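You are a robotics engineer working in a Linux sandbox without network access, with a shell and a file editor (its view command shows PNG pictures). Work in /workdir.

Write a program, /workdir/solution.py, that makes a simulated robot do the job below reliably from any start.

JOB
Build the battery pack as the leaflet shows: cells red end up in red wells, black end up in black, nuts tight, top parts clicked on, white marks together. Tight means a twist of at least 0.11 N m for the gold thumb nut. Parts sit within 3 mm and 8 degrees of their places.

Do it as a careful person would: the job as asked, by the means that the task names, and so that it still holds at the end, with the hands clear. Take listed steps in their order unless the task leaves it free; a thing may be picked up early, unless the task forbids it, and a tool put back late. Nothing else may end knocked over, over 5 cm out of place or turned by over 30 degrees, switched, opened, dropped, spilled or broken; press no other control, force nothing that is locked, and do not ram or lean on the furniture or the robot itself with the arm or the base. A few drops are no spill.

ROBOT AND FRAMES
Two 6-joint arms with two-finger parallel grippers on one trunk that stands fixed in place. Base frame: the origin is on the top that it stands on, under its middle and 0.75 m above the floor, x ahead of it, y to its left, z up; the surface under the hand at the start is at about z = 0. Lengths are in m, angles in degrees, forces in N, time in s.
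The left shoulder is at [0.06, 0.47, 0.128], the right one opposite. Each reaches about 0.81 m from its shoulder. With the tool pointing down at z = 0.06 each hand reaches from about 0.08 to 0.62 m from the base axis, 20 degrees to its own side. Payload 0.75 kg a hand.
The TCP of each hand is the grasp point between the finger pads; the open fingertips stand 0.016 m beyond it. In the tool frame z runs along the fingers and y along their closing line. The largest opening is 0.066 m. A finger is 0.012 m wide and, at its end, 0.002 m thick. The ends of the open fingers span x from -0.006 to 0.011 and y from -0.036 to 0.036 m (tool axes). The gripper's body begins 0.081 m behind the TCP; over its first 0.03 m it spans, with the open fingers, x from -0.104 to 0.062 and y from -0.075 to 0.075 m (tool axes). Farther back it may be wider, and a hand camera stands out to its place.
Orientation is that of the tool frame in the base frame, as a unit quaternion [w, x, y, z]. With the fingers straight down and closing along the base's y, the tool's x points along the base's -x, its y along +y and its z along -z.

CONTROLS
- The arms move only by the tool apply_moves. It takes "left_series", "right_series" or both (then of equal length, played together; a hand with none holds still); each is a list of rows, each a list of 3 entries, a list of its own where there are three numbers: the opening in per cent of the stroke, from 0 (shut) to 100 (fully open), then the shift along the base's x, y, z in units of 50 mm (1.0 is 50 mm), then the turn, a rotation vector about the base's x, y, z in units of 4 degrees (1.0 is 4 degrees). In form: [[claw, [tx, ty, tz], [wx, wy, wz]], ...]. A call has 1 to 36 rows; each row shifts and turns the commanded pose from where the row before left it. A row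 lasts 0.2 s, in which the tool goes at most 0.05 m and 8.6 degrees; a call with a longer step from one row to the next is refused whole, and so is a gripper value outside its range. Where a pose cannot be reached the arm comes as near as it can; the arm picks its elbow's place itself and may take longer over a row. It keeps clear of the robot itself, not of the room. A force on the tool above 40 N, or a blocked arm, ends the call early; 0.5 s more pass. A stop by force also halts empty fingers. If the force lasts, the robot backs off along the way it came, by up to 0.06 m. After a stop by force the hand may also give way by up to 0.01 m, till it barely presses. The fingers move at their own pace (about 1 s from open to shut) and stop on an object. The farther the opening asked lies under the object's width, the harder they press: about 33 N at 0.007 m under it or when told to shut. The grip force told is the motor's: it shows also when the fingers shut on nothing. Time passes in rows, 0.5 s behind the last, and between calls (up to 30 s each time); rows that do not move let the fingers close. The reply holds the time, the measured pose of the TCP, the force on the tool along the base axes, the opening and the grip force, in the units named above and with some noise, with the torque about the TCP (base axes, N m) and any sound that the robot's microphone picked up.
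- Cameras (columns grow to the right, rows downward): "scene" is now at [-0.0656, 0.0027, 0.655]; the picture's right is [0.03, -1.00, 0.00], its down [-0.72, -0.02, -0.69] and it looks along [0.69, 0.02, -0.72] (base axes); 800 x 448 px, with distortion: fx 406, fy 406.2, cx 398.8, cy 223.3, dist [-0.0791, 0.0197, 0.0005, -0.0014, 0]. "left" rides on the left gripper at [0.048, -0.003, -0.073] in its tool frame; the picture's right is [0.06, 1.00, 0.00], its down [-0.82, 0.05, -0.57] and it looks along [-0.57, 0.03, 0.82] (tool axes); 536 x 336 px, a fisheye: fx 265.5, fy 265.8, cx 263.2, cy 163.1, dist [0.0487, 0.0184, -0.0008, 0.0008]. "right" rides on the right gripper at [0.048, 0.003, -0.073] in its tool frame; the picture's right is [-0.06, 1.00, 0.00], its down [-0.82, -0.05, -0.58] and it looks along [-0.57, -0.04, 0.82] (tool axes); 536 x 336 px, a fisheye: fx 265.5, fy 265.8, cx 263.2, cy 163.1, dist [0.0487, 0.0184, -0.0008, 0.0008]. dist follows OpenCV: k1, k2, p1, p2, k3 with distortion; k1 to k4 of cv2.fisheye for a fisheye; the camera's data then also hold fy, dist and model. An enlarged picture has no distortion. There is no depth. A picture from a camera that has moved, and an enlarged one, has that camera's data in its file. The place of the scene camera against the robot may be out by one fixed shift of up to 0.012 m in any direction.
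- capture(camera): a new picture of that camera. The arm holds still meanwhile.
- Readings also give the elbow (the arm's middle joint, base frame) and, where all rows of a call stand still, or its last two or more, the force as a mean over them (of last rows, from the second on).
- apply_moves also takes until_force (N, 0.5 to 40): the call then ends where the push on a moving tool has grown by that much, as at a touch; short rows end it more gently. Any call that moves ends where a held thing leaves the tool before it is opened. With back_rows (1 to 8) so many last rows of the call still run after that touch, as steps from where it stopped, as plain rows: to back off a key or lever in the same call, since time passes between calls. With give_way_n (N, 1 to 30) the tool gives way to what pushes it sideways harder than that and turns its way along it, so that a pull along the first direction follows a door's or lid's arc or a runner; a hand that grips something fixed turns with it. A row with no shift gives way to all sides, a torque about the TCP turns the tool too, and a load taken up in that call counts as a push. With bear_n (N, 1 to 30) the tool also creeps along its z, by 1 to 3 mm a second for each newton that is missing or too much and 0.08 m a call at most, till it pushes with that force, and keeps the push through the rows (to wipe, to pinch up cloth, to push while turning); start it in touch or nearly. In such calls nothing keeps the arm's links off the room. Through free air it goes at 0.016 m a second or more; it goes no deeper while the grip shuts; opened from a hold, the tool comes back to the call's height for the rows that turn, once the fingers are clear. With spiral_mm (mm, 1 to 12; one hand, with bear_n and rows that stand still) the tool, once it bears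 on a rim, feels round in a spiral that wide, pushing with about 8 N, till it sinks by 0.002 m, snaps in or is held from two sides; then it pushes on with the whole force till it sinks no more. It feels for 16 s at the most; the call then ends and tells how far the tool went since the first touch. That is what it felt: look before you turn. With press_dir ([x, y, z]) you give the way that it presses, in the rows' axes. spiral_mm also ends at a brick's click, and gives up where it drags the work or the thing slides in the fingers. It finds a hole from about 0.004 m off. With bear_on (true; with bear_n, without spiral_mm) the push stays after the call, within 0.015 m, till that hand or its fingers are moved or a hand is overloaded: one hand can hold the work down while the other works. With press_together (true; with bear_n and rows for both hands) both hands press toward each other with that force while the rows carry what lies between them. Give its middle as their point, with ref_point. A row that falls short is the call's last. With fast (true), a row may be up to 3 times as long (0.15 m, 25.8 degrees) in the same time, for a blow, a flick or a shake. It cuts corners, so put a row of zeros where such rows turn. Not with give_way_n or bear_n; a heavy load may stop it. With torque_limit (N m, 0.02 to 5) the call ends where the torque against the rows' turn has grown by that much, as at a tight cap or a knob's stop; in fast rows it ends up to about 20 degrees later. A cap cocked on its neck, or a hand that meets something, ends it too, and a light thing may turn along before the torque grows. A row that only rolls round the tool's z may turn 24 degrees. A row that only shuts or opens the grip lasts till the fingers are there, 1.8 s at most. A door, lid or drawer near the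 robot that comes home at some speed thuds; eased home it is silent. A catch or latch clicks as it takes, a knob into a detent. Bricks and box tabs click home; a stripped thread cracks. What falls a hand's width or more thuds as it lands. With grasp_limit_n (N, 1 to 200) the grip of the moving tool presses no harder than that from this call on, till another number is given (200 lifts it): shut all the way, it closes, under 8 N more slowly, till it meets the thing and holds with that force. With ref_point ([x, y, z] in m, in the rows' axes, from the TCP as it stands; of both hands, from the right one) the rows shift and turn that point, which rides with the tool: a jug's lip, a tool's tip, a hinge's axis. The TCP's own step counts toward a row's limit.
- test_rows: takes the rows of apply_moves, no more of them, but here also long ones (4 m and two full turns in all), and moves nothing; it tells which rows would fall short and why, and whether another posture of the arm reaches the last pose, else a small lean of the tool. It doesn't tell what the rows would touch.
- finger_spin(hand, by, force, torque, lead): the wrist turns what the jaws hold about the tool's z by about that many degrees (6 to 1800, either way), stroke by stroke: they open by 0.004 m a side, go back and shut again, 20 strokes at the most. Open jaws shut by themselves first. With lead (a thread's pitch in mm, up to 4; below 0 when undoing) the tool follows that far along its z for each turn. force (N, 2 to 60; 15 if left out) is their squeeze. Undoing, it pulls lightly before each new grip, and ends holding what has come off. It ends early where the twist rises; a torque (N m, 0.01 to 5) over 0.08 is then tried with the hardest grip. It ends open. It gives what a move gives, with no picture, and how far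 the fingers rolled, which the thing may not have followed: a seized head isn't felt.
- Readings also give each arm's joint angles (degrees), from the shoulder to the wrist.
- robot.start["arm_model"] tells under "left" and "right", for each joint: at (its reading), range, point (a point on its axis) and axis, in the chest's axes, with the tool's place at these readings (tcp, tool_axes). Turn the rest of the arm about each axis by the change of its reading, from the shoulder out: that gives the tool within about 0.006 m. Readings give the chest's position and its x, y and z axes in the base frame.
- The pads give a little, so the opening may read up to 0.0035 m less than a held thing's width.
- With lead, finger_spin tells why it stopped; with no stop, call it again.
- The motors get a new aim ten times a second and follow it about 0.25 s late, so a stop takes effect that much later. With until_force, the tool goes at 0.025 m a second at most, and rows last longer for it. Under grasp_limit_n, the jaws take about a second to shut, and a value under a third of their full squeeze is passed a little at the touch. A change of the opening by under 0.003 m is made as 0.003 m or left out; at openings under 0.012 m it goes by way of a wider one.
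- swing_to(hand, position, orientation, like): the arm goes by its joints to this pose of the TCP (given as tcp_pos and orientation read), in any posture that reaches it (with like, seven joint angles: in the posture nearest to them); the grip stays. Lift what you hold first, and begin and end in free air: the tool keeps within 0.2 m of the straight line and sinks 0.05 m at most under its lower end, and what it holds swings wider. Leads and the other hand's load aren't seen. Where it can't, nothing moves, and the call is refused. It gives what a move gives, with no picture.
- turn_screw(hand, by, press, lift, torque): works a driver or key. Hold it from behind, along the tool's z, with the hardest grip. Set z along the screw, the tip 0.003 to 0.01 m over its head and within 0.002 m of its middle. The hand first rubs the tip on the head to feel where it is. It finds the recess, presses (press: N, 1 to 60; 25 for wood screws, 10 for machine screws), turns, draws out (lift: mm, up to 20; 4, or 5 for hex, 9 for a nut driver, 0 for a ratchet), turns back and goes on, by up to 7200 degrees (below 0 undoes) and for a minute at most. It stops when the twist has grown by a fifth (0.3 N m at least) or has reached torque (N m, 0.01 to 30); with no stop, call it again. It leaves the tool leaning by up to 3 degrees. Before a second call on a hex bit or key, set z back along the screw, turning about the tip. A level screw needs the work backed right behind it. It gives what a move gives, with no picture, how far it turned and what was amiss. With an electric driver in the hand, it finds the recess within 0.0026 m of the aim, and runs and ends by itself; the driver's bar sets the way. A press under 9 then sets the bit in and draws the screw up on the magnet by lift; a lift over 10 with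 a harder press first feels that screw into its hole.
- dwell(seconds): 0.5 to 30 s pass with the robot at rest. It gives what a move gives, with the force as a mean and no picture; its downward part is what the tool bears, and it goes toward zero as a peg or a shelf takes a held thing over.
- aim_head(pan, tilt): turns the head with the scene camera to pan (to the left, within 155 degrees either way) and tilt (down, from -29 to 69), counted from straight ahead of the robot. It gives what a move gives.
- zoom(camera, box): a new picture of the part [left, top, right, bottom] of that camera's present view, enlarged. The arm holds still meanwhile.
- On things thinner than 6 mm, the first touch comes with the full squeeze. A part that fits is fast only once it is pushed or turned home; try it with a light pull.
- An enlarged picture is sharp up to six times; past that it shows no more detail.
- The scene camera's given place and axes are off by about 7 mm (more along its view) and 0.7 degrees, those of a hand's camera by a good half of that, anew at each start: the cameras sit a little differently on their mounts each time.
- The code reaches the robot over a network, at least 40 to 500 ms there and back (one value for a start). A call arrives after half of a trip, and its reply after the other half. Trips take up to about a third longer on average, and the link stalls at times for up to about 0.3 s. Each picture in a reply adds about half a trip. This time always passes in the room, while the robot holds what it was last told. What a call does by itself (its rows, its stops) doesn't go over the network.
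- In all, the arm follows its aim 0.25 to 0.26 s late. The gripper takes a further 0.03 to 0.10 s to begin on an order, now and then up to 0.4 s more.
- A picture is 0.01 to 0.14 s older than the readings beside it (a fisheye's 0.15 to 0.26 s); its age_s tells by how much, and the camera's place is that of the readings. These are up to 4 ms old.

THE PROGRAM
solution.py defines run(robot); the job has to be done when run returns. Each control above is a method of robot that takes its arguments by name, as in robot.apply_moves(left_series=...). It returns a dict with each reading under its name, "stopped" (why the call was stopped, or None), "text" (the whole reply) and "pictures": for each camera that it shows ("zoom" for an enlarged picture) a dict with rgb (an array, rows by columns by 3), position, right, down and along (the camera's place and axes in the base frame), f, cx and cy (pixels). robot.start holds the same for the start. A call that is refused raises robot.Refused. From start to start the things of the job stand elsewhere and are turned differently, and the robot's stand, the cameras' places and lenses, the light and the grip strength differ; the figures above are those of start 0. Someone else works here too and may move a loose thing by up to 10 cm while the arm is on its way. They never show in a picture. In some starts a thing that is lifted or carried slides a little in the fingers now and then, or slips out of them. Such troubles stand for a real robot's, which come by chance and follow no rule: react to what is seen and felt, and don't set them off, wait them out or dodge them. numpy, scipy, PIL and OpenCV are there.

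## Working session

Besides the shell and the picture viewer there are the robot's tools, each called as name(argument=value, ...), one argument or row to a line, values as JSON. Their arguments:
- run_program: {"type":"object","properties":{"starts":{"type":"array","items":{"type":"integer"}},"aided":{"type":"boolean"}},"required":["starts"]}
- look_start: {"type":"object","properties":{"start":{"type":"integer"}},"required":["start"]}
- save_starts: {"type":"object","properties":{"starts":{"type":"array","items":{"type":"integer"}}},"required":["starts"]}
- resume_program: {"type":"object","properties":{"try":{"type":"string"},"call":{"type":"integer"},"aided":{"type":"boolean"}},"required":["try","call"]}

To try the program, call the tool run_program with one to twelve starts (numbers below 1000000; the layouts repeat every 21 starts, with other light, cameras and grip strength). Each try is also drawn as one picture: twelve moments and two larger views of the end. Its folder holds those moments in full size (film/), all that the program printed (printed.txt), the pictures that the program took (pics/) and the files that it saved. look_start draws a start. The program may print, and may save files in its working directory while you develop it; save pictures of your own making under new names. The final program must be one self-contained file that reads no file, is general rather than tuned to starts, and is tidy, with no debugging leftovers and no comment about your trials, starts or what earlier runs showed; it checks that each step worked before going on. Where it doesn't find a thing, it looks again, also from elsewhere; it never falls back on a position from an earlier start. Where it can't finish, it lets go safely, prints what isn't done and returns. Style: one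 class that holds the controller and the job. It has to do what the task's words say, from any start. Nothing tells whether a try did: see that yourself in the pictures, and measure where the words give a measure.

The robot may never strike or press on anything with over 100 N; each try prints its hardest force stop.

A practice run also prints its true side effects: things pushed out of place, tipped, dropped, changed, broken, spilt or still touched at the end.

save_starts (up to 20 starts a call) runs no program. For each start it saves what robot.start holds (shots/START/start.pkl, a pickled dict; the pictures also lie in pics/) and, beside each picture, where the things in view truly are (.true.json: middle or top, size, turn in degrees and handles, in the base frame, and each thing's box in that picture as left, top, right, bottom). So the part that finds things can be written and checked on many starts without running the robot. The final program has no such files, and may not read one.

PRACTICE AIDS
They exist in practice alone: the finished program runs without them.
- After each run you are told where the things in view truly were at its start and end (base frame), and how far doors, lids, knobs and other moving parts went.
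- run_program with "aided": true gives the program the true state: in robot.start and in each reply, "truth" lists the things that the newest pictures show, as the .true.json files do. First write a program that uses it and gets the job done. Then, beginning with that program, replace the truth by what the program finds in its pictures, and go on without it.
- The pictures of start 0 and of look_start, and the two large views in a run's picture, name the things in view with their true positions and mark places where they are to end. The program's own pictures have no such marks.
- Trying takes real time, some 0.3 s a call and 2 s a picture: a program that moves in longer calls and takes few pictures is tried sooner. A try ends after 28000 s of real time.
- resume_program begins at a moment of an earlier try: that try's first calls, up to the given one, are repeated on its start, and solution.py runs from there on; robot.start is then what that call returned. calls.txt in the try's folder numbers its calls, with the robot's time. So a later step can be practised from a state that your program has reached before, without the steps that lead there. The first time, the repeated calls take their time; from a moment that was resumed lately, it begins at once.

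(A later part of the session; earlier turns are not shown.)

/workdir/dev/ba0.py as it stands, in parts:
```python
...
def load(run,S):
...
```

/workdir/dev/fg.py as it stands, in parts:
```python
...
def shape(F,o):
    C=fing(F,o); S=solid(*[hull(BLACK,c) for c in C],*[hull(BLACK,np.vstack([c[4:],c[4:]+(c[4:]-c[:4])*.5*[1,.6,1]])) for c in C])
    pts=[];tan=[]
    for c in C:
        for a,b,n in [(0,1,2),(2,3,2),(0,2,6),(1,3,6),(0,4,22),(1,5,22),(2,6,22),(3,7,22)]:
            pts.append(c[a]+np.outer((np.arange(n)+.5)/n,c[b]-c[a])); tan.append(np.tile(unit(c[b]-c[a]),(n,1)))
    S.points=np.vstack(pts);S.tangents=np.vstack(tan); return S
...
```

run_program(
  starts=[147,148,149,151,152,153,155,157,158,160,161,162],
)

```text
start 147: the program ran to its end; ended at 2505 s after 1572 calls; force stops 0; side effects: none; picture: runs/037_start147/film.png
truly, at the start (base frame, m): pack cell middle [0.525, -0.14, 0.038], turned 90.0 degrees; pack cell middle [0.525, -0.195, 0.038], turned 90.0 degrees; pack cell middle [0.476, -0.297, 0.038], turned 104.0 degrees; pack cell middle [0.386, -0.091, 0.038], turned 46.0 degrees; pack cell middle [0.428, -0.188, 0.038], turned 61.0 degrees; pack cell middle [0.422, -0.304, 0.038], turned 133.0 degrees; cell spacer frame middle [0.365, -0.22, 0.022], turned 90.0 degrees; cell link middle [0.466, 0.213, 0.016], turned -84.0 degrees; cell link middle [0.58, 0.068, 0.015], turned -112.0 degrees; cell link middle [0.471, 0.395, 0.016], turned 162.0 degrees; pack cover middle [0.36, 0.28, 0.025], turned 90.0 degrees; gold thumb nut middle [0.495, -0.339, 0.012], turned -142.0 degrees; gold thumb nut middle [0.363, 0.41, 0.012], turned 16.0 degrees; balance module middle [0.363, 0.063, 0.011], turned 92.0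 degrees; green plug-in fuse middle [0.522, 0.32, 0.01], turned 157.0 degrees; yellow dust cap middle [0.519, 0.414, 0.013], turned 89.0 degrees
truly, at the end (base frame, m): pack cell middle [0.423, 0.072, 0.05], turned 98.0 degrees; pack cell middle [0.414, -0.003, 0.05], turned 87.0 degrees; pack cell middle [0.455, 0.068, 0.05], turned 54.0 degrees; pack cell middle [0.451, 0.031, 0.05], turned -6.0 degrees; pack cell middle [0.447, -0.007, 0.05], turned -20.0 degrees; pack cell middle [0.418, 0.034, 0.05], turned -44.0 degrees; cell spacer frame middle [0.434, 0.033, 0.066], turned 84.0 degrees; cell link middle [0.431, -0.005, 0.087], turned -96.0 degrees; cell link middle [0.438, 0.07, 0.087], turned -95.0 degrees; cell link middle [0.435, 0.033, 0.087], turned -97.0 degrees; pack cover middle [0.434, 0.033, 0.106], turned 84.0 degrees; gold thumb nut middle [0.427, -0.045, 0.111], turned -103.0 degrees; gold thumb nut middle [0.443, 0.11, 0.111], turned -70.0 degrees; balance module middle [0.432, 0.006, 0.11], turned 84.0 degrees; green plug-in fuse middle [0.425, 0.05, 0.119], turned 84.0 degrees; yellow dust cap middle [0.451, 0.071, 0.112], turned -8.0 degrees
The pack is built.

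start 148: the program ran to its end; ended at 2743 s after 1647 calls; force stops 2, the hardest at 48 N; side effects: none; picture: runs/037_start148/film.png
truly, at the start (base frame, m): pack cell middle [0.625, -0.14, 0.038], turned 90.0 degrees; pack cell middle [0.625, -0.195, 0.038], turned 90.0 degrees; pack cell middle [0.622, -0.354, 0.038], turned 45.0 degrees; pack cell middle [0.48, -0.1, 0.038], turned -65.0 degrees; pack cell middle [0.565, -0.195, 0.038], turned 90.0 degrees; pack cell middle [0.552, -0.33, 0.038], turned -171.0 degrees; cell spacer frame middle [0.465, -0.22, 0.022], turned 90.0 degrees; cell link middle [0.648, 0.163, 0.016], turned 125.0 degrees; cell link middle [0.593, 0.252, 0.016], turned 163.0 degrees; cell link middle [0.597, 0.339, 0.016], turned -26.0 degrees; pack cover middle [0.547, 0.455, 0.017], turned -7.0 degrees; gold thumb nut middle [0.629, -0.306, 0.012], turned 114.0 degrees; gold thumb nut middle [0.587, 0.401, 0.012], turned -133.0 degrees; balance module middle [0.457, -0.029, 0.011], turned 80.0 degrees; green plug-in fuse middle [0.54, 0.28, 0.021], turned 90.0 degrees; yellow dust cap middle [0.539, 0.37, 0.013], turned -99.0 degrees
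truly, at the end (base frame, m): pack cell middle [0.522, 0.07, 0.05], turned -180.0 degrees; pack cell middle [0.523, -0.006, 0.05], turned 76.0 degrees; pack cell middle [0.555, 0.033, 0.05], turned -3.0 degrees; pack cell middle [0.522, 0.032, 0.05], turned -59.0 degrees; cell spacer frame middle [0.539, 0.032, 0.066], turned 91.0 degrees; cell link middle [0.538, 0.033, 0.087], turned 91.0 degrees; cell link middle [0.539, -0.006, 0.087], turned -89.0 degrees; cell link middle [0.538, 0.07, 0.087], turned -89.0 degrees; pack cover middle [0.539, 0.033, 0.106], turned 91.0 degrees; gold thumb nut middle [0.54, -0.045, 0.111], turned 109.0 degrees; gold thumb nut middle [0.537, 0.11, 0.111], turned 162.0 degrees; balance module middle [0.54, 0.006, 0.11], turned 91.0 degrees; green plug-in fuse middle [0.527, 0.049, 0.119], turned 91.0 degrees; yellow dust cap middle [0.551, 0.074, 0.112], turned -112.0 degrees
Trouble: the left hand cannot set the cell down as it holds it.
Trouble: the left arm was stopped (a pose was out of reach).
The pack is built.

start 149: the program ran to its end; ended at 2237 s after 1320 calls; force stops 0; side effects: none; picture: runs/037_start149/film.png
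truly, at the start (base frame, m): pack cell middle [0.551, -0.056, 0.038], turned -21.0 degrees; pack cell middle [0.525, -0.195, 0.038], turned 90.0 degrees; pack cell middle [0.528, -0.286, 0.038], turned -76.0 degrees; pack cell middle [0.383, -0.088, 0.038], turned -92.0 degrees; pack cell middle [0.465, -0.195, 0.038], turned 90.0 degrees; pack cell middle [0.401, -0.335, 0.038], turned 137.0 degrees; cell spacer frame middle [0.365, -0.22, 0.022], turned 90.0 degrees; cell link middle [0.455, 0.23, 0.016], turned 82.0 degrees; cell link middle [0.351, 0.106, 0.016], turned 66.0 degrees; cell link middle [0.383, 0.416, 0.016], turned -32.0 degrees; pack cover middle [0.36, 0.28, 0.025], turned 90.0 degrees; gold thumb nut middle [0.566, -0.404, 0.007], turned 150.0 degrees; gold thumb nut middle [0.47, 0.421, 0.012], turned -8.0 degrees; balance module middle [0.52, 0.241, 0.011], turned 10.0 degrees; green plug-in fuse middle [0.47, 0.36, 0.01], turned -49.0 degrees; yellow dust cap middle [0.541, 0.306, 0.013], turned 123.0 degrees
truly, at the end (base frame, m): pack cell middle [0.424, 0.064, 0.05], turned -8.0 degrees; pack cell middle [0.422, -0.012, 0.05], turned 89.0 degrees; pack cell middle [0.423, 0.026, 0.05], turned 114.0 degrees; pack cell middle [0.456, 0.025, 0.05], turned -121.0 degrees; pack cell middle [0.457, 0.063, 0.05], turned -17.0 degrees; cell spacer frame middle [0.44, 0.026, 0.066], turned 88.0 degrees; cell link middle [0.438, -0.013, 0.087], turned 87.0 degrees; cell link middle [0.439, 0.026, 0.087], turned 88.0 degrees; cell link middle [0.44, 0.064, 0.087], turned 90.0 degrees; pack cover middle [0.439, 0.024, 0.106], turned 88.0 degrees; gold thumb nut middle [0.437, -0.053, 0.111], turned 86.0 degrees; gold thumb nut middle [0.442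, 0.103, 0.111], turned -70.0 degrees; balance module middle [0.438, -0.003, 0.11], turned 88.0 degrees; green plug-in fuse middle [0.428, 0.041, 0.119], turned 89.0 degrees; yellow dust cap middle [0.452, 0.064, 0.112], turned 46.0 degrees
Trouble: the link is no longer where it was.
The pack is built.

start 151: the program ran to its end; ended at 2070 s after 1292 calls; force stops 0; side effects: none; picture: runs/037_start151/film.png
truly, at the start (base frame, m): pack cell middle [0.525, -0.14, 0.038], turned 90.0 degrees; pack cell middle [0.525, -0.195, 0.038], turned 90.0 degrees; pack cell middle [0.484, -0.331, 0.038], turned 127.0 degrees; pack cell middle [0.369, -0.072, 0.038], turned 124.0 degrees; pack cell middle [0.465, -0.195, 0.038], turned 90.0 degrees; pack cell middle [0.441, -0.341, 0.038], turned 132.0 degrees; cell spacer frame middle [0.365, -0.22, 0.022], turned 90.0 degrees; cell link middle [0.547, -0.022, 0.016], turned 92.0 degrees; cell link middle [0.459, 0.222, 0.016], turned 4.0 degrees; cell link middle [0.515, 0.416, 0.016], turned 157.0 degrees; pack cover middle [0.301, 0.305, 0.02], turned -178.0 degrees; gold thumb nut middle [0.567, -0.353, 0.012], turned 159.0 degrees; gold thumb nut middle [0.414, 0.408, 0.012], turned 5.0 degrees; balance module middle [0.489, 0.168, 0.011], turned 125.0 degrees; green plug-in fuse middle [0.358, 0.416, 0.01], turned -49.0 degrees; yellow dust cap middle [0.495, 0.355, 0.013], turned -31.0 degrees
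truly, at the end (base frame, m): pack cell middle [0.421, 0.065, 0.05], turned 118.0 degrees; pack cell middle [0.42, -0.011, 0.05], turned 179.0 degrees; pack cell middle [0.453, -0.011, 0.05], turned -97.0 degrees; pack cell middle [0.454, 0.026, 0.05], turned 96.0 degrees; pack cell middle [0.454, 0.064, 0.05], turned 45.0 degrees; pack cell middle [0.421, 0.027, 0.05], turned -71.0 degrees; cell spacer frame middle [0.437, 0.027, 0.066], turned 90.0 degrees; cell link middle [0.437, 0.065, 0.087], turned 89.0 degrees; cell link middle [0.437, -0.011, 0.087], turned 89.0 degrees; cell link middle [0.437, 0.027, 0.087], turned 89.0 degrees; pack cover middle [0.437, 0.026, 0.106], turned 89.0 degrees; gold thumb nut middle [0.436, -0.051, 0.111], turned -171.0 degrees; gold thumb nut middle [0.438, 0.105, 0.111], turned -45.0 degrees; balance module middle [0.437, -0.001, 0.11], turned 89.0 degrees; green plug-in fuse middle [0.426, 0.042, 0.119], turned 89.0 degrees; yellow dust cap middle [0.449, 0.066, 0.112], turned -107.0 degrees
The pack is built.

start 152: the program ran to its end; ended at 2124 s after 1446 calls; force stops 0; side effects: none; picture: runs/037_start152/film.png
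truly, at the start (base frame, m): pack cell middle [0.525, -0.14, 0.038], turned 90.0 degrees; pack cell middle [0.525, -0.195, 0.038], turned 90.0 degrees; pack cell middle [0.491, -0.36, 0.038], turned -116.0 degrees; pack cell middle [0.341, -0.013, 0.038], turned 16.0 degrees; pack cell middle [0.465, -0.195, 0.038], turned 90.0 degrees; pack cell middle [0.429, -0.313, 0.038], turned -148.0 degrees; cell spacer frame middle [0.365, -0.22, 0.022], turned 90.0 degrees; cell link middle [0.598, 0.35, 0.011], turned -178.0 degrees; cell link middle [0.431, 0.214, 0.016], turned 133.0 degrees; cell link middle [0.412, 0.422, 0.016], turned -54.0 degrees; pack cover middle [0.36, 0.28, 0.025], turned 90.0 degrees; gold thumb nut middle [0.559, -0.342, 0.012], turned 16.0 degrees; gold thumb nut middle [0.53, 0.357, 0.012], turned 169.0 degrees; balance module middle [0.555, 0.103, 0.011], turned 159.0 degrees; green plug-in fuse middle [0.423, 0.341, 0.01], turned 15.0 degrees; yellow dust cap middle [0.494, 0.29, 0.013], turned 167.0 degrees
truly, at the end (base frame, m): pack cell middle [0.425, 0.067, 0.05], turned 120.0 degrees; pack cell middle [0.425, -0.009, 0.05], turned 179.0 degrees; pack cell middle [0.458, -0.009, 0.05], turned 176.0 degrees; pack cell middle [0.458, 0.029, 0.05], turned 45.0 degrees; pack cell middle [0.425, 0.029, 0.05], turned -16.0 degrees; pack cell middle [0.458, 0.067, 0.05], turned -33.0 degrees; cell spacer frame middle [0.442, 0.029, 0.066], turned 90.0 degrees; cell link middle [0.441, -0.009, 0.087], turned 90.0 degrees; cell link middle [0.441, 0.067, 0.087], turned -90.0 degrees; cell link middle [0.441, 0.029, 0.087], turned -90.0 degrees; pack cover middle [0.441, 0.03, 0.106], turned 90.0 degrees; gold thumb nut middle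 [0.441, -0.049, 0.111], turned 35.0 degrees; gold thumb nut middle [0.442, 0.107, 0.111], turned 125.0 degrees; balance module middle [0.44, 0.003, 0.11], turned 90.0 degrees; green plug-in fuse middle [0.427, 0.045, 0.12], turned 91.0 degrees; yellow dust cap middle [0.453, 0.07, 0.112], turned 92.0 degrees
Trouble: the fingers missed the link.
Trouble: the link is no longer where it was.
The pack is built.

start 153: the program ran to its end; ended at 2107 s after 1370 calls; force stops 0; side effects: none; picture: runs/037_start153/film.png
truly, at the start (base frame, m): pack cell middle [0.554, -0.104, 0.038], turned -170.0 degrees; pack cell middle [0.575, -0.195, 0.038], turned 90.0 degrees; pack cell middle [0.571, -0.339, 0.038], turned -14.0 degrees; pack cell middle [0.412, -0.089, 0.038], turned 40.0 degrees; pack cell middle [0.515, -0.195, 0.038], turned 90.0 degrees; pack cell middle [0.53, -0.333, 0.038], turned -174.0 degrees; cell spacer frame middle [0.415, -0.22, 0.022], turned 90.0 degrees; cell link middle [0.385, 0.018, 0.016], turned 66.0 degrees; cell link middle [0.489, 0.235, 0.016], turned 121.0 degrees; cell link middle [0.451, 0.405, 0.016], turned -75.0 degrees; pack cover middle [0.41, 0.28, 0.025], turned 90.0 degrees; gold thumb nut middle [0.585, -0.379, 0.012], turned -71.0 degrees; gold thumb nut middle [0.511, 0.408, 0.012], turned -63.0 degrees; balance module middle [0.58, 0.144, 0.011], turned 21.0 degrees; green plug-in fuse middle [0.606, 0.384, 0.01], turned -46.0 degrees; yellow dust cap middle [0.53, 0.306, 0.013], turned 74.0 degrees
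truly, at the end (base frame, m): pack cell middle [0.473, -0.008, 0.05], turned 106.0 degrees; pack cell middle [0.474, 0.068, 0.05], turned 25.0 degrees; pack cell middle [0.474, 0.03, 0.05], turned -29.0 degrees; cell spacer frame middle [0.49, 0.03, 0.066], turned -91.0 degrees; cell link middle [0.49, 0.068, 0.087], turned 90.0 degrees; cell link middle [0.49, -0.008, 0.087], turned 89.0 degrees; cell link middle [0.49, 0.03, 0.087], turned -89.0 degrees; pack cover middle [0.489, 0.03, 0.106], turned 90.0 degrees; gold thumb nut middle [0.489, -0.048, 0.111], turned -33.0 degrees; gold thumb nut middle [0.491, 0.108, 0.111], turned -99.0 degrees; balance module middle [0.489, 0.003, 0.11], turned 90.0 degrees; green plug-in fuse middle [0.477, 0.047, 0.119], turned 89.0 degrees; yellow dust cap middle [0.502, 0.07, 0.112], turned 35.0 degrees
Trouble: the left hand cannot set the module down as it holds it.
The pack is built.

start 155: the program ran to its end; ended at 2028 s after 1404 calls; force stops 0; side effects: none; picture: runs/037_start155/film.png
truly, at the start (base frame, m): pack cell middle [0.603, -0.065, 0.038], turned 145.0 degrees; pack cell middle [0.575, -0.195, 0.038], turned 90.0 degrees; pack cell middle [0.575, -0.25, 0.038], turned 90.0 degrees; pack cell middle [0.45, -0.091, 0.038], turned -49.0 degrees; pack cell middle [0.515, -0.195, 0.038], turned 90.0 degrees; pack cell middle [0.462, -0.331, 0.038], turned 1.0 degrees; cell spacer frame middle [0.415, -0.22, 0.022], turned 90.0 degrees; cell link middle [0.445, 0.181, 0.016], turned 16.0 degrees; cell link middle [0.376, 0.187, 0.016], turned -13.0 degrees; cell link middle [0.552, 0.293, 0.016], turned 0.0 degrees; pack cover middle [0.371, 0.363, 0.021], turned 173.0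 degrees; gold thumb nut middle [0.565, -0.32, 0.012], turned 90.0 degrees; gold thumb nut middle [0.528, 0.43, 0.012], turned 39.0 degrees; balance module middle [0.398, 0.024, 0.011], turned 145.0 degrees; green plug-in fuse middle [0.506, 0.314, 0.01], turned 161.0 degrees; yellow dust cap middle [0.516, 0.379, 0.013], turned 147.0 degrees
truly, at the end (base frame, m): pack cell middle [0.506, -0.009, 0.05], turned -160.0 degrees; pack cell middle [0.473, -0.008, 0.05], turned 89.0 degrees; pack cell middle [0.507, 0.03, 0.05], turned -94.0 degrees; pack cell middle [0.474, 0.068, 0.05], turned 102.0 degrees; pack cell middle [0.474, 0.03, 0.05], turned 72.0 degrees; cell spacer frame middle [0.49, 0.03, 0.066], turned -90.0 degrees; cell link middle [0.49, 0.068, 0.087], turned 90.0 degrees; cell link middle [0.49, -0.008, 0.087], turned 89.0 degrees; cell link middle [0.49, 0.03, 0.087], turned -90.0 degrees; pack cover middle [0.49, 0.03, 0.106], turned 90.0 degrees; gold thumb nut middle [0.489, -0.048, 0.111], turned 87.0 degrees; gold thumb nut middle [0.491, 0.108, 0.111], turned -12.0 degrees; balance module middle [0.49, 0.003, 0.11], turned 90.0 degrees; green plug-in fuse middle [0.478, 0.046, 0.119], turned 91.0 degrees; yellow dust cap middle [0.502, 0.07, 0.112], turned 101.0 degrees
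Trouble: the nut is no longer where it was.
The pack is built.

start 157: the program ran to its end; ended at 2489 s after 1303 calls; force stops 0; side effects: none; picture: runs/037_start157/film.png
truly, at the start (base frame, m): pack cell middle [0.525, -0.14, 0.038], turned 90.0 degrees; pack cell middle [0.525, -0.195, 0.038], turned 90.0 degrees; pack cell middle [0.525, -0.286, 0.038], turned -44.0 degrees; pack cell middle [0.332, -0.018, 0.038], turned -26.0 degrees; pack cell middle [0.465, -0.195, 0.038], turned 90.0 degrees; pack cell middle [0.465, -0.25, 0.038], turned 90.0 degrees; cell spacer frame middle [0.365, -0.22, 0.022], turned 90.0 degrees; cell link middle [0.284, 0.292, 0.011], turned -172.0 degrees; cell link middle [0.515, 0.25, 0.016], turned 90.0 degrees; cell link middle [0.487, 0.466, 0.011], turned -87.0 degrees; pack cover middle [0.574, 0.389, 0.018], turned -78.0 degrees; gold thumb nut middle [0.535, -0.419, 0.007], turned -34.0 degrees; gold thumb nut middle [0.467, 0.321, 0.012], turned -104.0 degrees; balance module middle [0.349, 0.138, 0.011], turned 92.0 degrees; green plug-in fuse middle [0.402, 0.294, 0.01], turned 41.0 degrees; yellow dust cap middle [0.409, 0.419, 0.013], turned -110.0 degrees
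truly, at the end (base frame, m): pack cell middle [0.422, 0.064, 0.05], turned 90.0 degrees; pack cell middle [0.423, -0.012, 0.05], turned 165.0 degrees; pack cell middle [0.423, 0.026, 0.05], turned 90.0 degrees; pack cell middle [0.456, 0.027, 0.05], turned 49.0 degrees; pack cell middle [0.456, -0.011, 0.05], turned -44.0 degrees; pack cell middle [0.456, 0.065, 0.05], turned 75.0 degrees; cell spacer frame middle [0.439, 0.026, 0.066], turned 90.0 degrees; cell link middle [0.439, -0.011, 0.087], turned -89.0 degrees; cell link middle [0.439, 0.064, 0.087], turned 90.0 degrees; cell link middle [0.44, 0.026, 0.087], turned 91.0 degrees; pack cover middle [0.438, 0.025, 0.106], turned 90.0 degrees; gold thumb nut middle [0.44, -0.052, 0.111], turned 11.0 degrees; gold thumb nut middle [0.438, 0.104, 0.111], turned -105.0 degrees; balance module middle [0.438, -0.002, 0.11], turned 90.0 degrees; green plug-in fuse middle [0.426, 0.041, 0.119], turned 90.0 degrees; yellow dust cap middle [0.45, 0.066, 0.112], turned 160.0 degrees
Trouble: no way was found to bring a part to its place.
Trouble: the nut is no longer where it was.
The pack is built.

start 158: the program ran to its end; ended at 2323 s after 1622 calls; force stops 0; side effects: none; picture: runs/037_start158/film.png
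truly, at the start (base frame, m): pack cell middle [0.652, -0.087, 0.038], turned -45.0 degrees; pack cell middle [0.625, -0.195, 0.038], turned 90.0 degrees; pack cell middle [0.625, -0.25, 0.038], turned 90.0 degrees; pack cell middle [0.451, 0.112, 0.038], turned 171.0 degrees; pack cell middle [0.565, -0.195, 0.038], turned 90.0 degrees; pack cell middle [0.565, -0.25, 0.038], turned 90.0 degrees; cell spacer frame middle [0.465, -0.22, 0.022], turned 90.0 degrees; cell link middle [0.438, 0.05, 0.016], turned 2.0 degrees; cell link middle [0.68, 0.143, 0.015], turned -106.0 degrees; cell link middle [0.612, 0.333, 0.016], turned 117.0 degrees; pack cover middle [0.46, 0.28, 0.025], turned 90.0 degrees; gold thumb nut middle [0.624, -0.329, 0.012], turned 18.0 degrees; gold thumb nut middle [0.547, 0.425, 0.012], turned -85.0 degrees; balance module middle [0.699, 0.408, 0.006], turned -87.0 degrees; green plug-in fuse middle [0.503, 0.395, 0.01], turned 14.0 degrees; yellow dust cap middle [0.547, 0.389, 0.013], turned 73.0 degrees
truly, at the end (base frame, m): pack cell middle [0.548, 0.066, 0.05], turned -18.0 degrees; pack cell middle [0.514, -0.01, 0.05], turned 47.0 degrees; pack cell middle [0.515, 0.028, 0.05], turned -75.0 degrees; pack cell middle [0.515, 0.067, 0.05], turned 74.0 degrees; cell spacer frame middle [0.531, 0.028, 0.066], turned 90.0 degrees; cell link middle [0.532, 0.028, 0.087], turned 90.0 degrees; cell link middle [0.531, 0.066, 0.087], turned -91.0 degrees; cell link middle [0.531, -0.01, 0.087], turned 90.0 degrees; pack cover middle [0.531, 0.029, 0.106], turned 90.0 degrees; gold thumb nut middle [0.53, -0.05, 0.111], turned 12.0 degrees; gold thumb nut middle [0.532, 0.106, 0.111], turned -157.0 degrees; balance module middle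 [0.531, 0.002, 0.11], turned 90.0 degrees; green plug-in fuse middle [0.518, 0.045, 0.12], turned 91.0 degrees; yellow dust cap middle [0.543, 0.069, 0.112], turned 42.0 degrees
Trouble: the fingers missed the link.
Trouble: the fingers missed the link.
The pack is built.

start 160: the program ran to its end; ended at 2190 s after 1328 calls; force stops 0; side effects: none; picture: runs/037_start160/film.png
truly, at the start (base frame, m): pack cell middle [0.556, -0.092, 0.038], turned -23.0 degrees; pack cell middle [0.575, -0.195, 0.038], turned 90.0 degrees; pack cell middle [0.55, -0.323, 0.038], turned 43.0 degrees; pack cell middle [0.515, -0.14, 0.038], turned 90.0 degrees; pack cell middle [0.515, -0.195, 0.038], turned 90.0 degrees; pack cell middle [0.505, -0.307, 0.038], turned -147.0 degrees; cell spacer frame middle [0.415, -0.22, 0.022], turned 90.0 degrees; cell link middle [0.4, 0.077, 0.016], turned 155.0 degrees; cell link middle [0.596, 0.211, 0.016], turned -63.0 degrees; cell link middle [0.61, 0.333, 0.016], turned 178.0 degrees; pack cover middle [0.41, 0.28, 0.025], turned 90.0 degrees; gold thumb nut middle [0.609, -0.333, 0.012], turned 121.0 degrees; gold thumb nut middle [0.492, 0.396, 0.012], turned 120.0 degrees; balance module middle [0.498, 0.219, 0.011], turned -24.0 degrees; green plug-in fuse middle [0.588, 0.412, 0.01], turned -30.0 degrees; yellow dust cap middle [0.501, 0.337, 0.013], turned -116.0 degrees
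truly, at the end (base frame, m): pack cell middle [0.471, -0.007, 0.05], turned 59.0 degrees; pack cell middle [0.472, 0.07, 0.05], turned 105.0 degrees; pack cell middle [0.472, 0.032, 0.05], turned -154.0 degrees; cell spacer frame middle [0.488, 0.031, 0.066], turned -90.0 degrees; cell link middle [0.488, 0.032, 0.087], turned 90.0 degrees; cell link middle [0.487, -0.007, 0.087], turned -90.0 degrees; cell link middle [0.488, 0.07, 0.087], turned -91.0 degrees; pack cover middle [0.488, 0.031, 0.106], turned 90.0 degrees; gold thumb nut middle [0.487, -0.047, 0.111], turned 158.0 degrees; gold thumb nut middle [0.488, 0.109, 0.111], turned 72.0 degrees; balance module middle [0.488, 0.004, 0.11], turned 91.0 degrees; green plug-in fuse middle [0.476, 0.047, 0.119], turned 90.0 degrees; yellow dust cap middle [0.499, 0.071, 0.112], turned -160.0 degrees
The pack is built.

start 161: the program ran to its end; ended at 2069 s after 1366 calls; force stops 0; side effects: none; picture: runs/037_start161/film.png
truly, at the start (base frame, m): pack cell middle [0.484, -0.091, 0.038], turned -162.0 degrees; pack cell middle [0.525, -0.195, 0.038], turned 90.0 degrees; pack cell middle [0.525, -0.25, 0.038], turned 90.0 degrees; pack cell middle [0.346, 0.07, 0.038], turned -160.0 degrees; pack cell middle [0.428, -0.219, 0.038], turned -62.0 degrees; pack cell middle [0.465, -0.25, 0.038], turned 90.0 degrees; cell spacer frame middle [0.365, -0.22, 0.022], turned 90.0 degrees; cell link middle [0.439, 0.178, 0.016], turned 24.0 degrees; cell link middle [0.541, 0.219, 0.016], turned 123.0 degrees; cell link middle [0.453, 0.412, 0.016], turned 26.0 degrees; pack cover middle [0.344, 0.289, 0.025], turned 110.0 degrees; gold thumb nut middle [0.569, -0.357, 0.012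], turned 57.0 degrees; gold thumb nut middle [0.542, 0.433, 0.012], turned 7.0 degrees; balance module middle [0.549, -0.029, 0.011], turned -178.0 degrees; green plug-in fuse middle [0.538, 0.296, 0.01], turned -47.0 degrees; yellow dust cap middle [0.538, 0.36, 0.013], turned 68.0 degrees
truly, at the end (base frame, m): pack cell middle [0.418, 0.026, 0.05], turned -153.0 degrees; pack cell middle [0.418, 0.064, 0.05], turned 106.0 degrees; pack cell middle [0.451, -0.012, 0.05], turned -75.0 degrees; pack cell middle [0.451, 0.026, 0.05], turned -131.0 degrees; pack cell middle [0.418, -0.011, 0.05], turned -107.0 degrees; pack cell middle [0.451, 0.064, 0.05], turned 44.0 degrees; cell spacer frame middle [0.434, 0.027, 0.066], turned 90.0 degrees; cell link middle [0.434, 0.064, 0.087], turned 90.0 degrees; cell link middle [0.434, -0.011, 0.087], turned 90.0 degrees; cell link middle [0.435, 0.027, 0.087], turned 90.0 degrees; pack cover middle [0.434, 0.026, 0.106], turned 90.0 degrees; gold thumb nut middle [0.434, -0.051, 0.111], turned 2.0 degrees; gold thumb nut middle [0.435, 0.105, 0.111], turned -30.0 degrees; balance module middle [0.434, -0.001, 0.11], turned 89.0 degrees; green plug-in fuse middle [0.423, 0.042, 0.119], turned 89.0 degrees; yellow dust cap middle [0.446, 0.066, 0.112], turned -7.0 degrees
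The pack is built.

start 162: the program ran to its end; ended at 2169 s after 1408 calls; force stops 0; side effects: none; picture: runs/037_start162/film.png
truly, at the start (base frame, m): pack cell middle [0.546, -0.075, 0.038], turned -3.0 degrees; pack cell middle [0.525, -0.195, 0.038], turned 90.0 degrees; pack cell middle [0.551, -0.286, 0.038], turned 145.0 degrees; pack cell middle [0.465, -0.14, 0.038], turned 90.0 degrees; pack cell middle [0.465, -0.195, 0.038], turned 90.0 degrees; pack cell middle [0.456, -0.319, 0.038], turned 131.0 degrees; cell spacer frame middle [0.365, -0.22, 0.022], turned 90.0 degrees; cell link middle [0.341, 0.138, 0.016], turned -40.0 degrees; cell link middle [0.493, 0.255, 0.016], turned -65.0 degrees; cell link middle [0.579, 0.321, 0.015], turned -64.0 degrees; pack cover middle [0.36, 0.28, 0.025], turned 90.0 degrees; gold thumb nut middle [0.543, -0.33, 0.012], turned 170.0 degrees; gold thumb nut middle [0.407, 0.44, 0.012], turned 68.0 degrees; balance module middle [0.593, -0.033, 0.006], turned 86.0 degrees; green plug-in fuse middle [0.556, 0.377, 0.01], turned -23.0 degrees; yellow dust cap middle [0.446, 0.394, 0.013], turned 41.0 degrees
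truly, at the end (base frame, m): pack cell middle [0.456, 0.029, 0.05], turned -16.0 degrees; pack cell middle [0.423, 0.029, 0.05], turned -48.0 degrees; pack cell middle [0.423, 0.067, 0.05], turned 105.0 degrees; pack cell middle [0.423, -0.009, 0.05], turned 180.0 degrees; cell spacer frame middle [0.439, 0.029, 0.066], turned 90.0 degrees; cell link middle [0.44, 0.066, 0.087], turned 89.0 degrees; cell link middle [0.439, -0.009, 0.087], turned -91.0 degrees; cell link middle [0.44, 0.029, 0.087], turned -89.0 degrees; pack cover middle [0.439, 0.028, 0.106], turned 90.0 degrees; gold thumb nut middle [0.439, -0.049, 0.111], turned -167.0 degrees; gold thumb nut middle [0.44, 0.107, 0.111], turned 17.0 degrees; balance module middle [0.439, 0.001, 0.11], turned 90.0 degrees; green plug-in fuse middle [0.427, 0.044, 0.119], turned 90.0 degrees; yellow dust cap middle [0.451, 0.068, 0.112], turned -50.0 degrees
Trouble: the fingers missed the module.
The pack is built.
```

```bash
cd /workdir && md5sum solution.py runs/037_start147/solution.py; ls runs/037_start148 runs/037_start148/film; head -c 1500 runs/037_start148/calls.txt; ls runs/037_start148/pics | wc -l; ls runs/037_start148/pics | tail
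```

```text
ef829d50cf02a5efbf24c5dca5027324  solution.py
ef829d50cf02a5efbf24c5dca5027324  runs/037_start147/solution.py
runs/037_start148:
calls.txt
film
film.png
pics
printed.txt
solution.py

runs/037_start148/film:
00_0s.png
01_44s.png
02_149s.png
03_248s.png
04_404s.png
05_630s.png
06_957s.png
07_1180s.png
08_1456s.png
09_1791s.png
10_2445s.png
11_2743s.png
1 5.7 s apply_moves
2 11.4 s apply_moves
3 12.9 s aim_head
4 13.2 s capture
5 13.6 s zoom
6 15.4 s zoom
7 15.8 s zoom
8 16.2 s zoom
9 16.6 s zoom
10 17.4 s zoom
11 17.9 s zoom
12 18.3 s zoom
13 18.7 s zoom
14 19.3 s zoom
15 19.8 s zoom
16 20.4 s zoom
17 20.9 s zoom
18 21.6 s zoom
19 22.4 s zoom
20 23.0 s zoom
21 23.8 s zoom
22 24.7 s zoom
23 25.9 s zoom
24 26.4 s zoom
25 27.0 s zoom
26 28.2 s zoom
27 29.0 s zoom
28 30.0 s zoom
29 30.6 s zoom
30 31.4 s zoom
31 35.7 s apply_moves
32 37.1 s apply_moves
33 37.4 s zoom
34 39.2 s apply_moves
35 39.6 s zoom
36 43.6 s apply_moves
37 44.8 s dwell
38 45.1 s zoom
39 45.5 s zoom
40 49.7 s apply_moves
41 50.9 s dwell
42 51.2 s zoom
43 51.6 s zoom
44 56.2 s apply_moves
45 57.5 s dwell
46 57.7 s zoom
47 58.1 s zoom
48 64.4 s apply_moves
49 64.7 s zoom
50 69.2 s apply_moves
51 70.6 s apply_moves
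52 70.9 s zoom
53 72.8 s apply_moves
54 73.0 s zoom
55 77.0 s apply_moves
56 78.3 s dwell
57 78.5 s zoom
58 78.9 s zoom
59 82.9 s apply_moves
60 84.1 s dwell
61 84.4 s zoom
62 84.8 s zoom
63 90.0 s apply_moves
64 91.2 s dwell
65 91.5 s zoom
66 91.9 s zoom
67 98.9 s apply_moves
68 99.2 s zoom
69 99.7 s zoom
70 100.1 s zoom
71 100.5 s zoom
72 115.0 s apply_moves
73 116.2 s dwell
74 116.5 s zoom
75 116.9 s zoom
76 118.7 s apply_moves
77 119.9 s dwell
78 120.2 s zoom
79 120.6 s zoom
80 122.7 s apply_moves
81 123.9 s apply_moves
82 125.1 s apply_moves
83 126.2 s apply_moves
84 127.4 s apply_moves
85 128.6 s apply_moves
86 130.2 s apply_moves
87 132.5 s ap958
968_zoom.json
968_zoom.png
977_zoom.json
977_zoom.png
978_zoom.json
978_zoom.png
990_zoom.json
990_zoom.png
991_zoom.json
991_zoom.png
```

View /workdir/runs/037_start148/film.png

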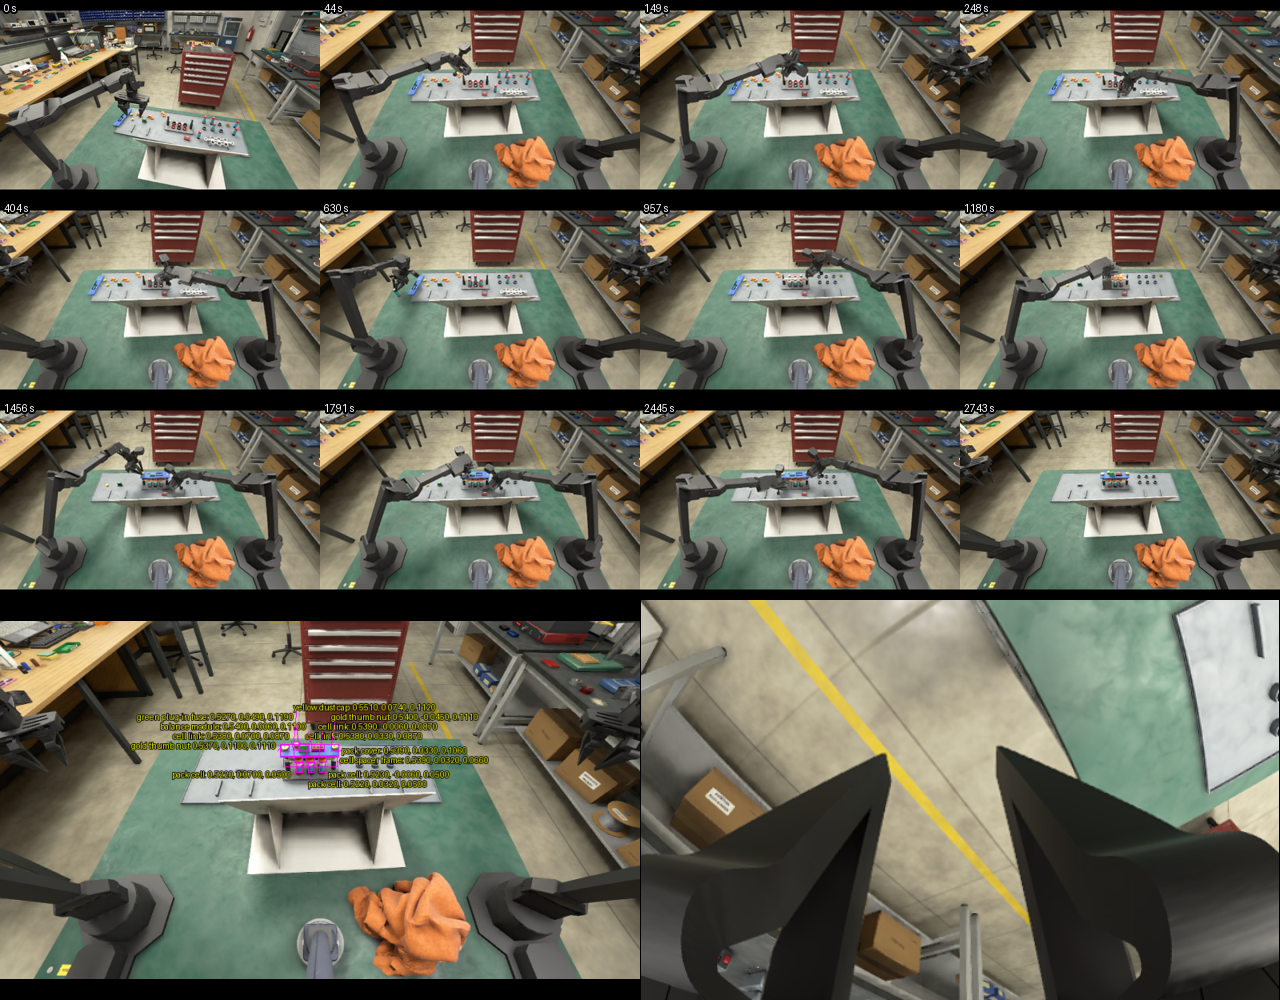

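```bash
cd /workdir && cat runs/037_start148/pics/991_zoom.json; echo; cat > dev/chk.py <<'P'
import sys,glob,json,os,collections,re
import numpy as np,cv2
run=sys.argv[1]
rows=[];ends=[]
for d in sorted(glob.glob(f'runs/{run}_start*')):
    js=sorted(glob.glob(d+'/pics/*_zoom.json'),key=lambda p:int(os.path.basename(p).split('_')[0]))
    info=[(p,json.load(open(p))) for p in js]
    head=[(p,j) for p,j in info if j['position'][2]>0.5 and abs(j['position'][0])<0.15]
    key=lambda j:(round(j['f']),)+tuple(np.round(j['along'],2))+(round(j['cx']),round(j['cy']))
    cnt=collections.Counter(key(j) for p,j in head)
    top=[k for k,_ in cnt.most_common(3)]
    first=[(p,j) for p,j in head if key(j) in top]
    # centre tile: the one whose middle ray has least |y|
    def mid(j,p):
        im=cv2.imread(p[:-4]+'png');h,w=im.shape[:2]
        r=np.array(j['along'])+(w/2-j['cx'])/j['f']*np.array(j['right'])+(h/2-j['cy'])/j['f']*np.array(j['down'])
        return abs(r[1])
    k0=min(top,key=lambda k:mid(*next((j,p) for p,j in first if key(j)==k)))
    tiles=[(p,j) for p,j in first if key(j)==k0]
    def crop(p,j,P,half):
        im=cv2.imread(p[:-4]+'png');v=np.array(P)-j['position']
        u=j['cx']+j['f']*(v@j['right'])/(v@j['along']);w=j['cy']+j['f']*(v@j['down'])/(v@j['along'])
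        s=j['f']/(v@j['along'])
        M=np.array([[420/(2*half*s),0,210-u*420/(2*half*s)],[0,420/(2*half*s),140-w*420/(2*half*s)]])
        return cv2.warpAffine(im,M,(420,280),flags=cv2.INTER_CUBIC)
    # holder place: reddest column in first tile among the three known x
    def red(c):
        h=cv2.cvtColor(c,cv2.COLOR_BGR2HSV);return (((h[...,0]<6)|(h[...,0]>172))&(h[...,1]>110)).sum()
    def orange(c):
        h=cv2.cvtColor(c,cv2.COLOR_BGR2HSV);return ((h[...,0]>7)&(h[...,0]<19)&(h[...,1]>130)&(h[...,2]>120))
    x=float(sys.argv[2+len(rows)])
    cs=[crop(p,j,[x,0.03,0.07],0.11) for p,j in tiles]
    o=[orange(c)[70:170,110:310].sum() for c in cs]
    k=next(i for i in range(6,len(cs)) if o[i]>900+min(o[:6]))
    c=cs[k-1].copy();cv2.putText(c,d[-3:]+' '+os.path.basename(tiles[k-1][0])[:4],(5,20),0,0.6,(0,255,255),2);rows.append(c)
    p,j=head[-1];c=crop(p,j,[x,0.04,0.10],0.075);cv2.putText(c,d[-3:],(5,20),0,0.6,(0,255,255),2)
    p,j=tiles[-1];c=crop(p,j,[x,0.03,0.09],0.11);cv2.putText(c,d[-3:],(5,20),0,0.6,(0,255,255),2);ends.append(c)
for name,L in (('a',rows),('b',ends)):
    while len(L)%3:L.append(0*L[0])
    cv2.imwrite(f'v/{name}.png',np.vstack([np.hstack(L[i:i+3]) for i in range(0,len(L),3)]))
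P
python3 dev/chk.py 037 0.44 0.54 0.44 0.44 0.44 0.49 0.49 0.44 0.54 0.49 0.44 0.44
```

```text
{"position": [0.4623, 0.0724, 0.1644], "right": [-0.4587, 0.8865, -0.0608], "down": [0.2924, 0.2151, 0.9318], "along": [0.8391, 0.4097, -0.3579], "f": 672.7, "cx": 254.7, "cy": 396.0, "age_s": 0.203}
```

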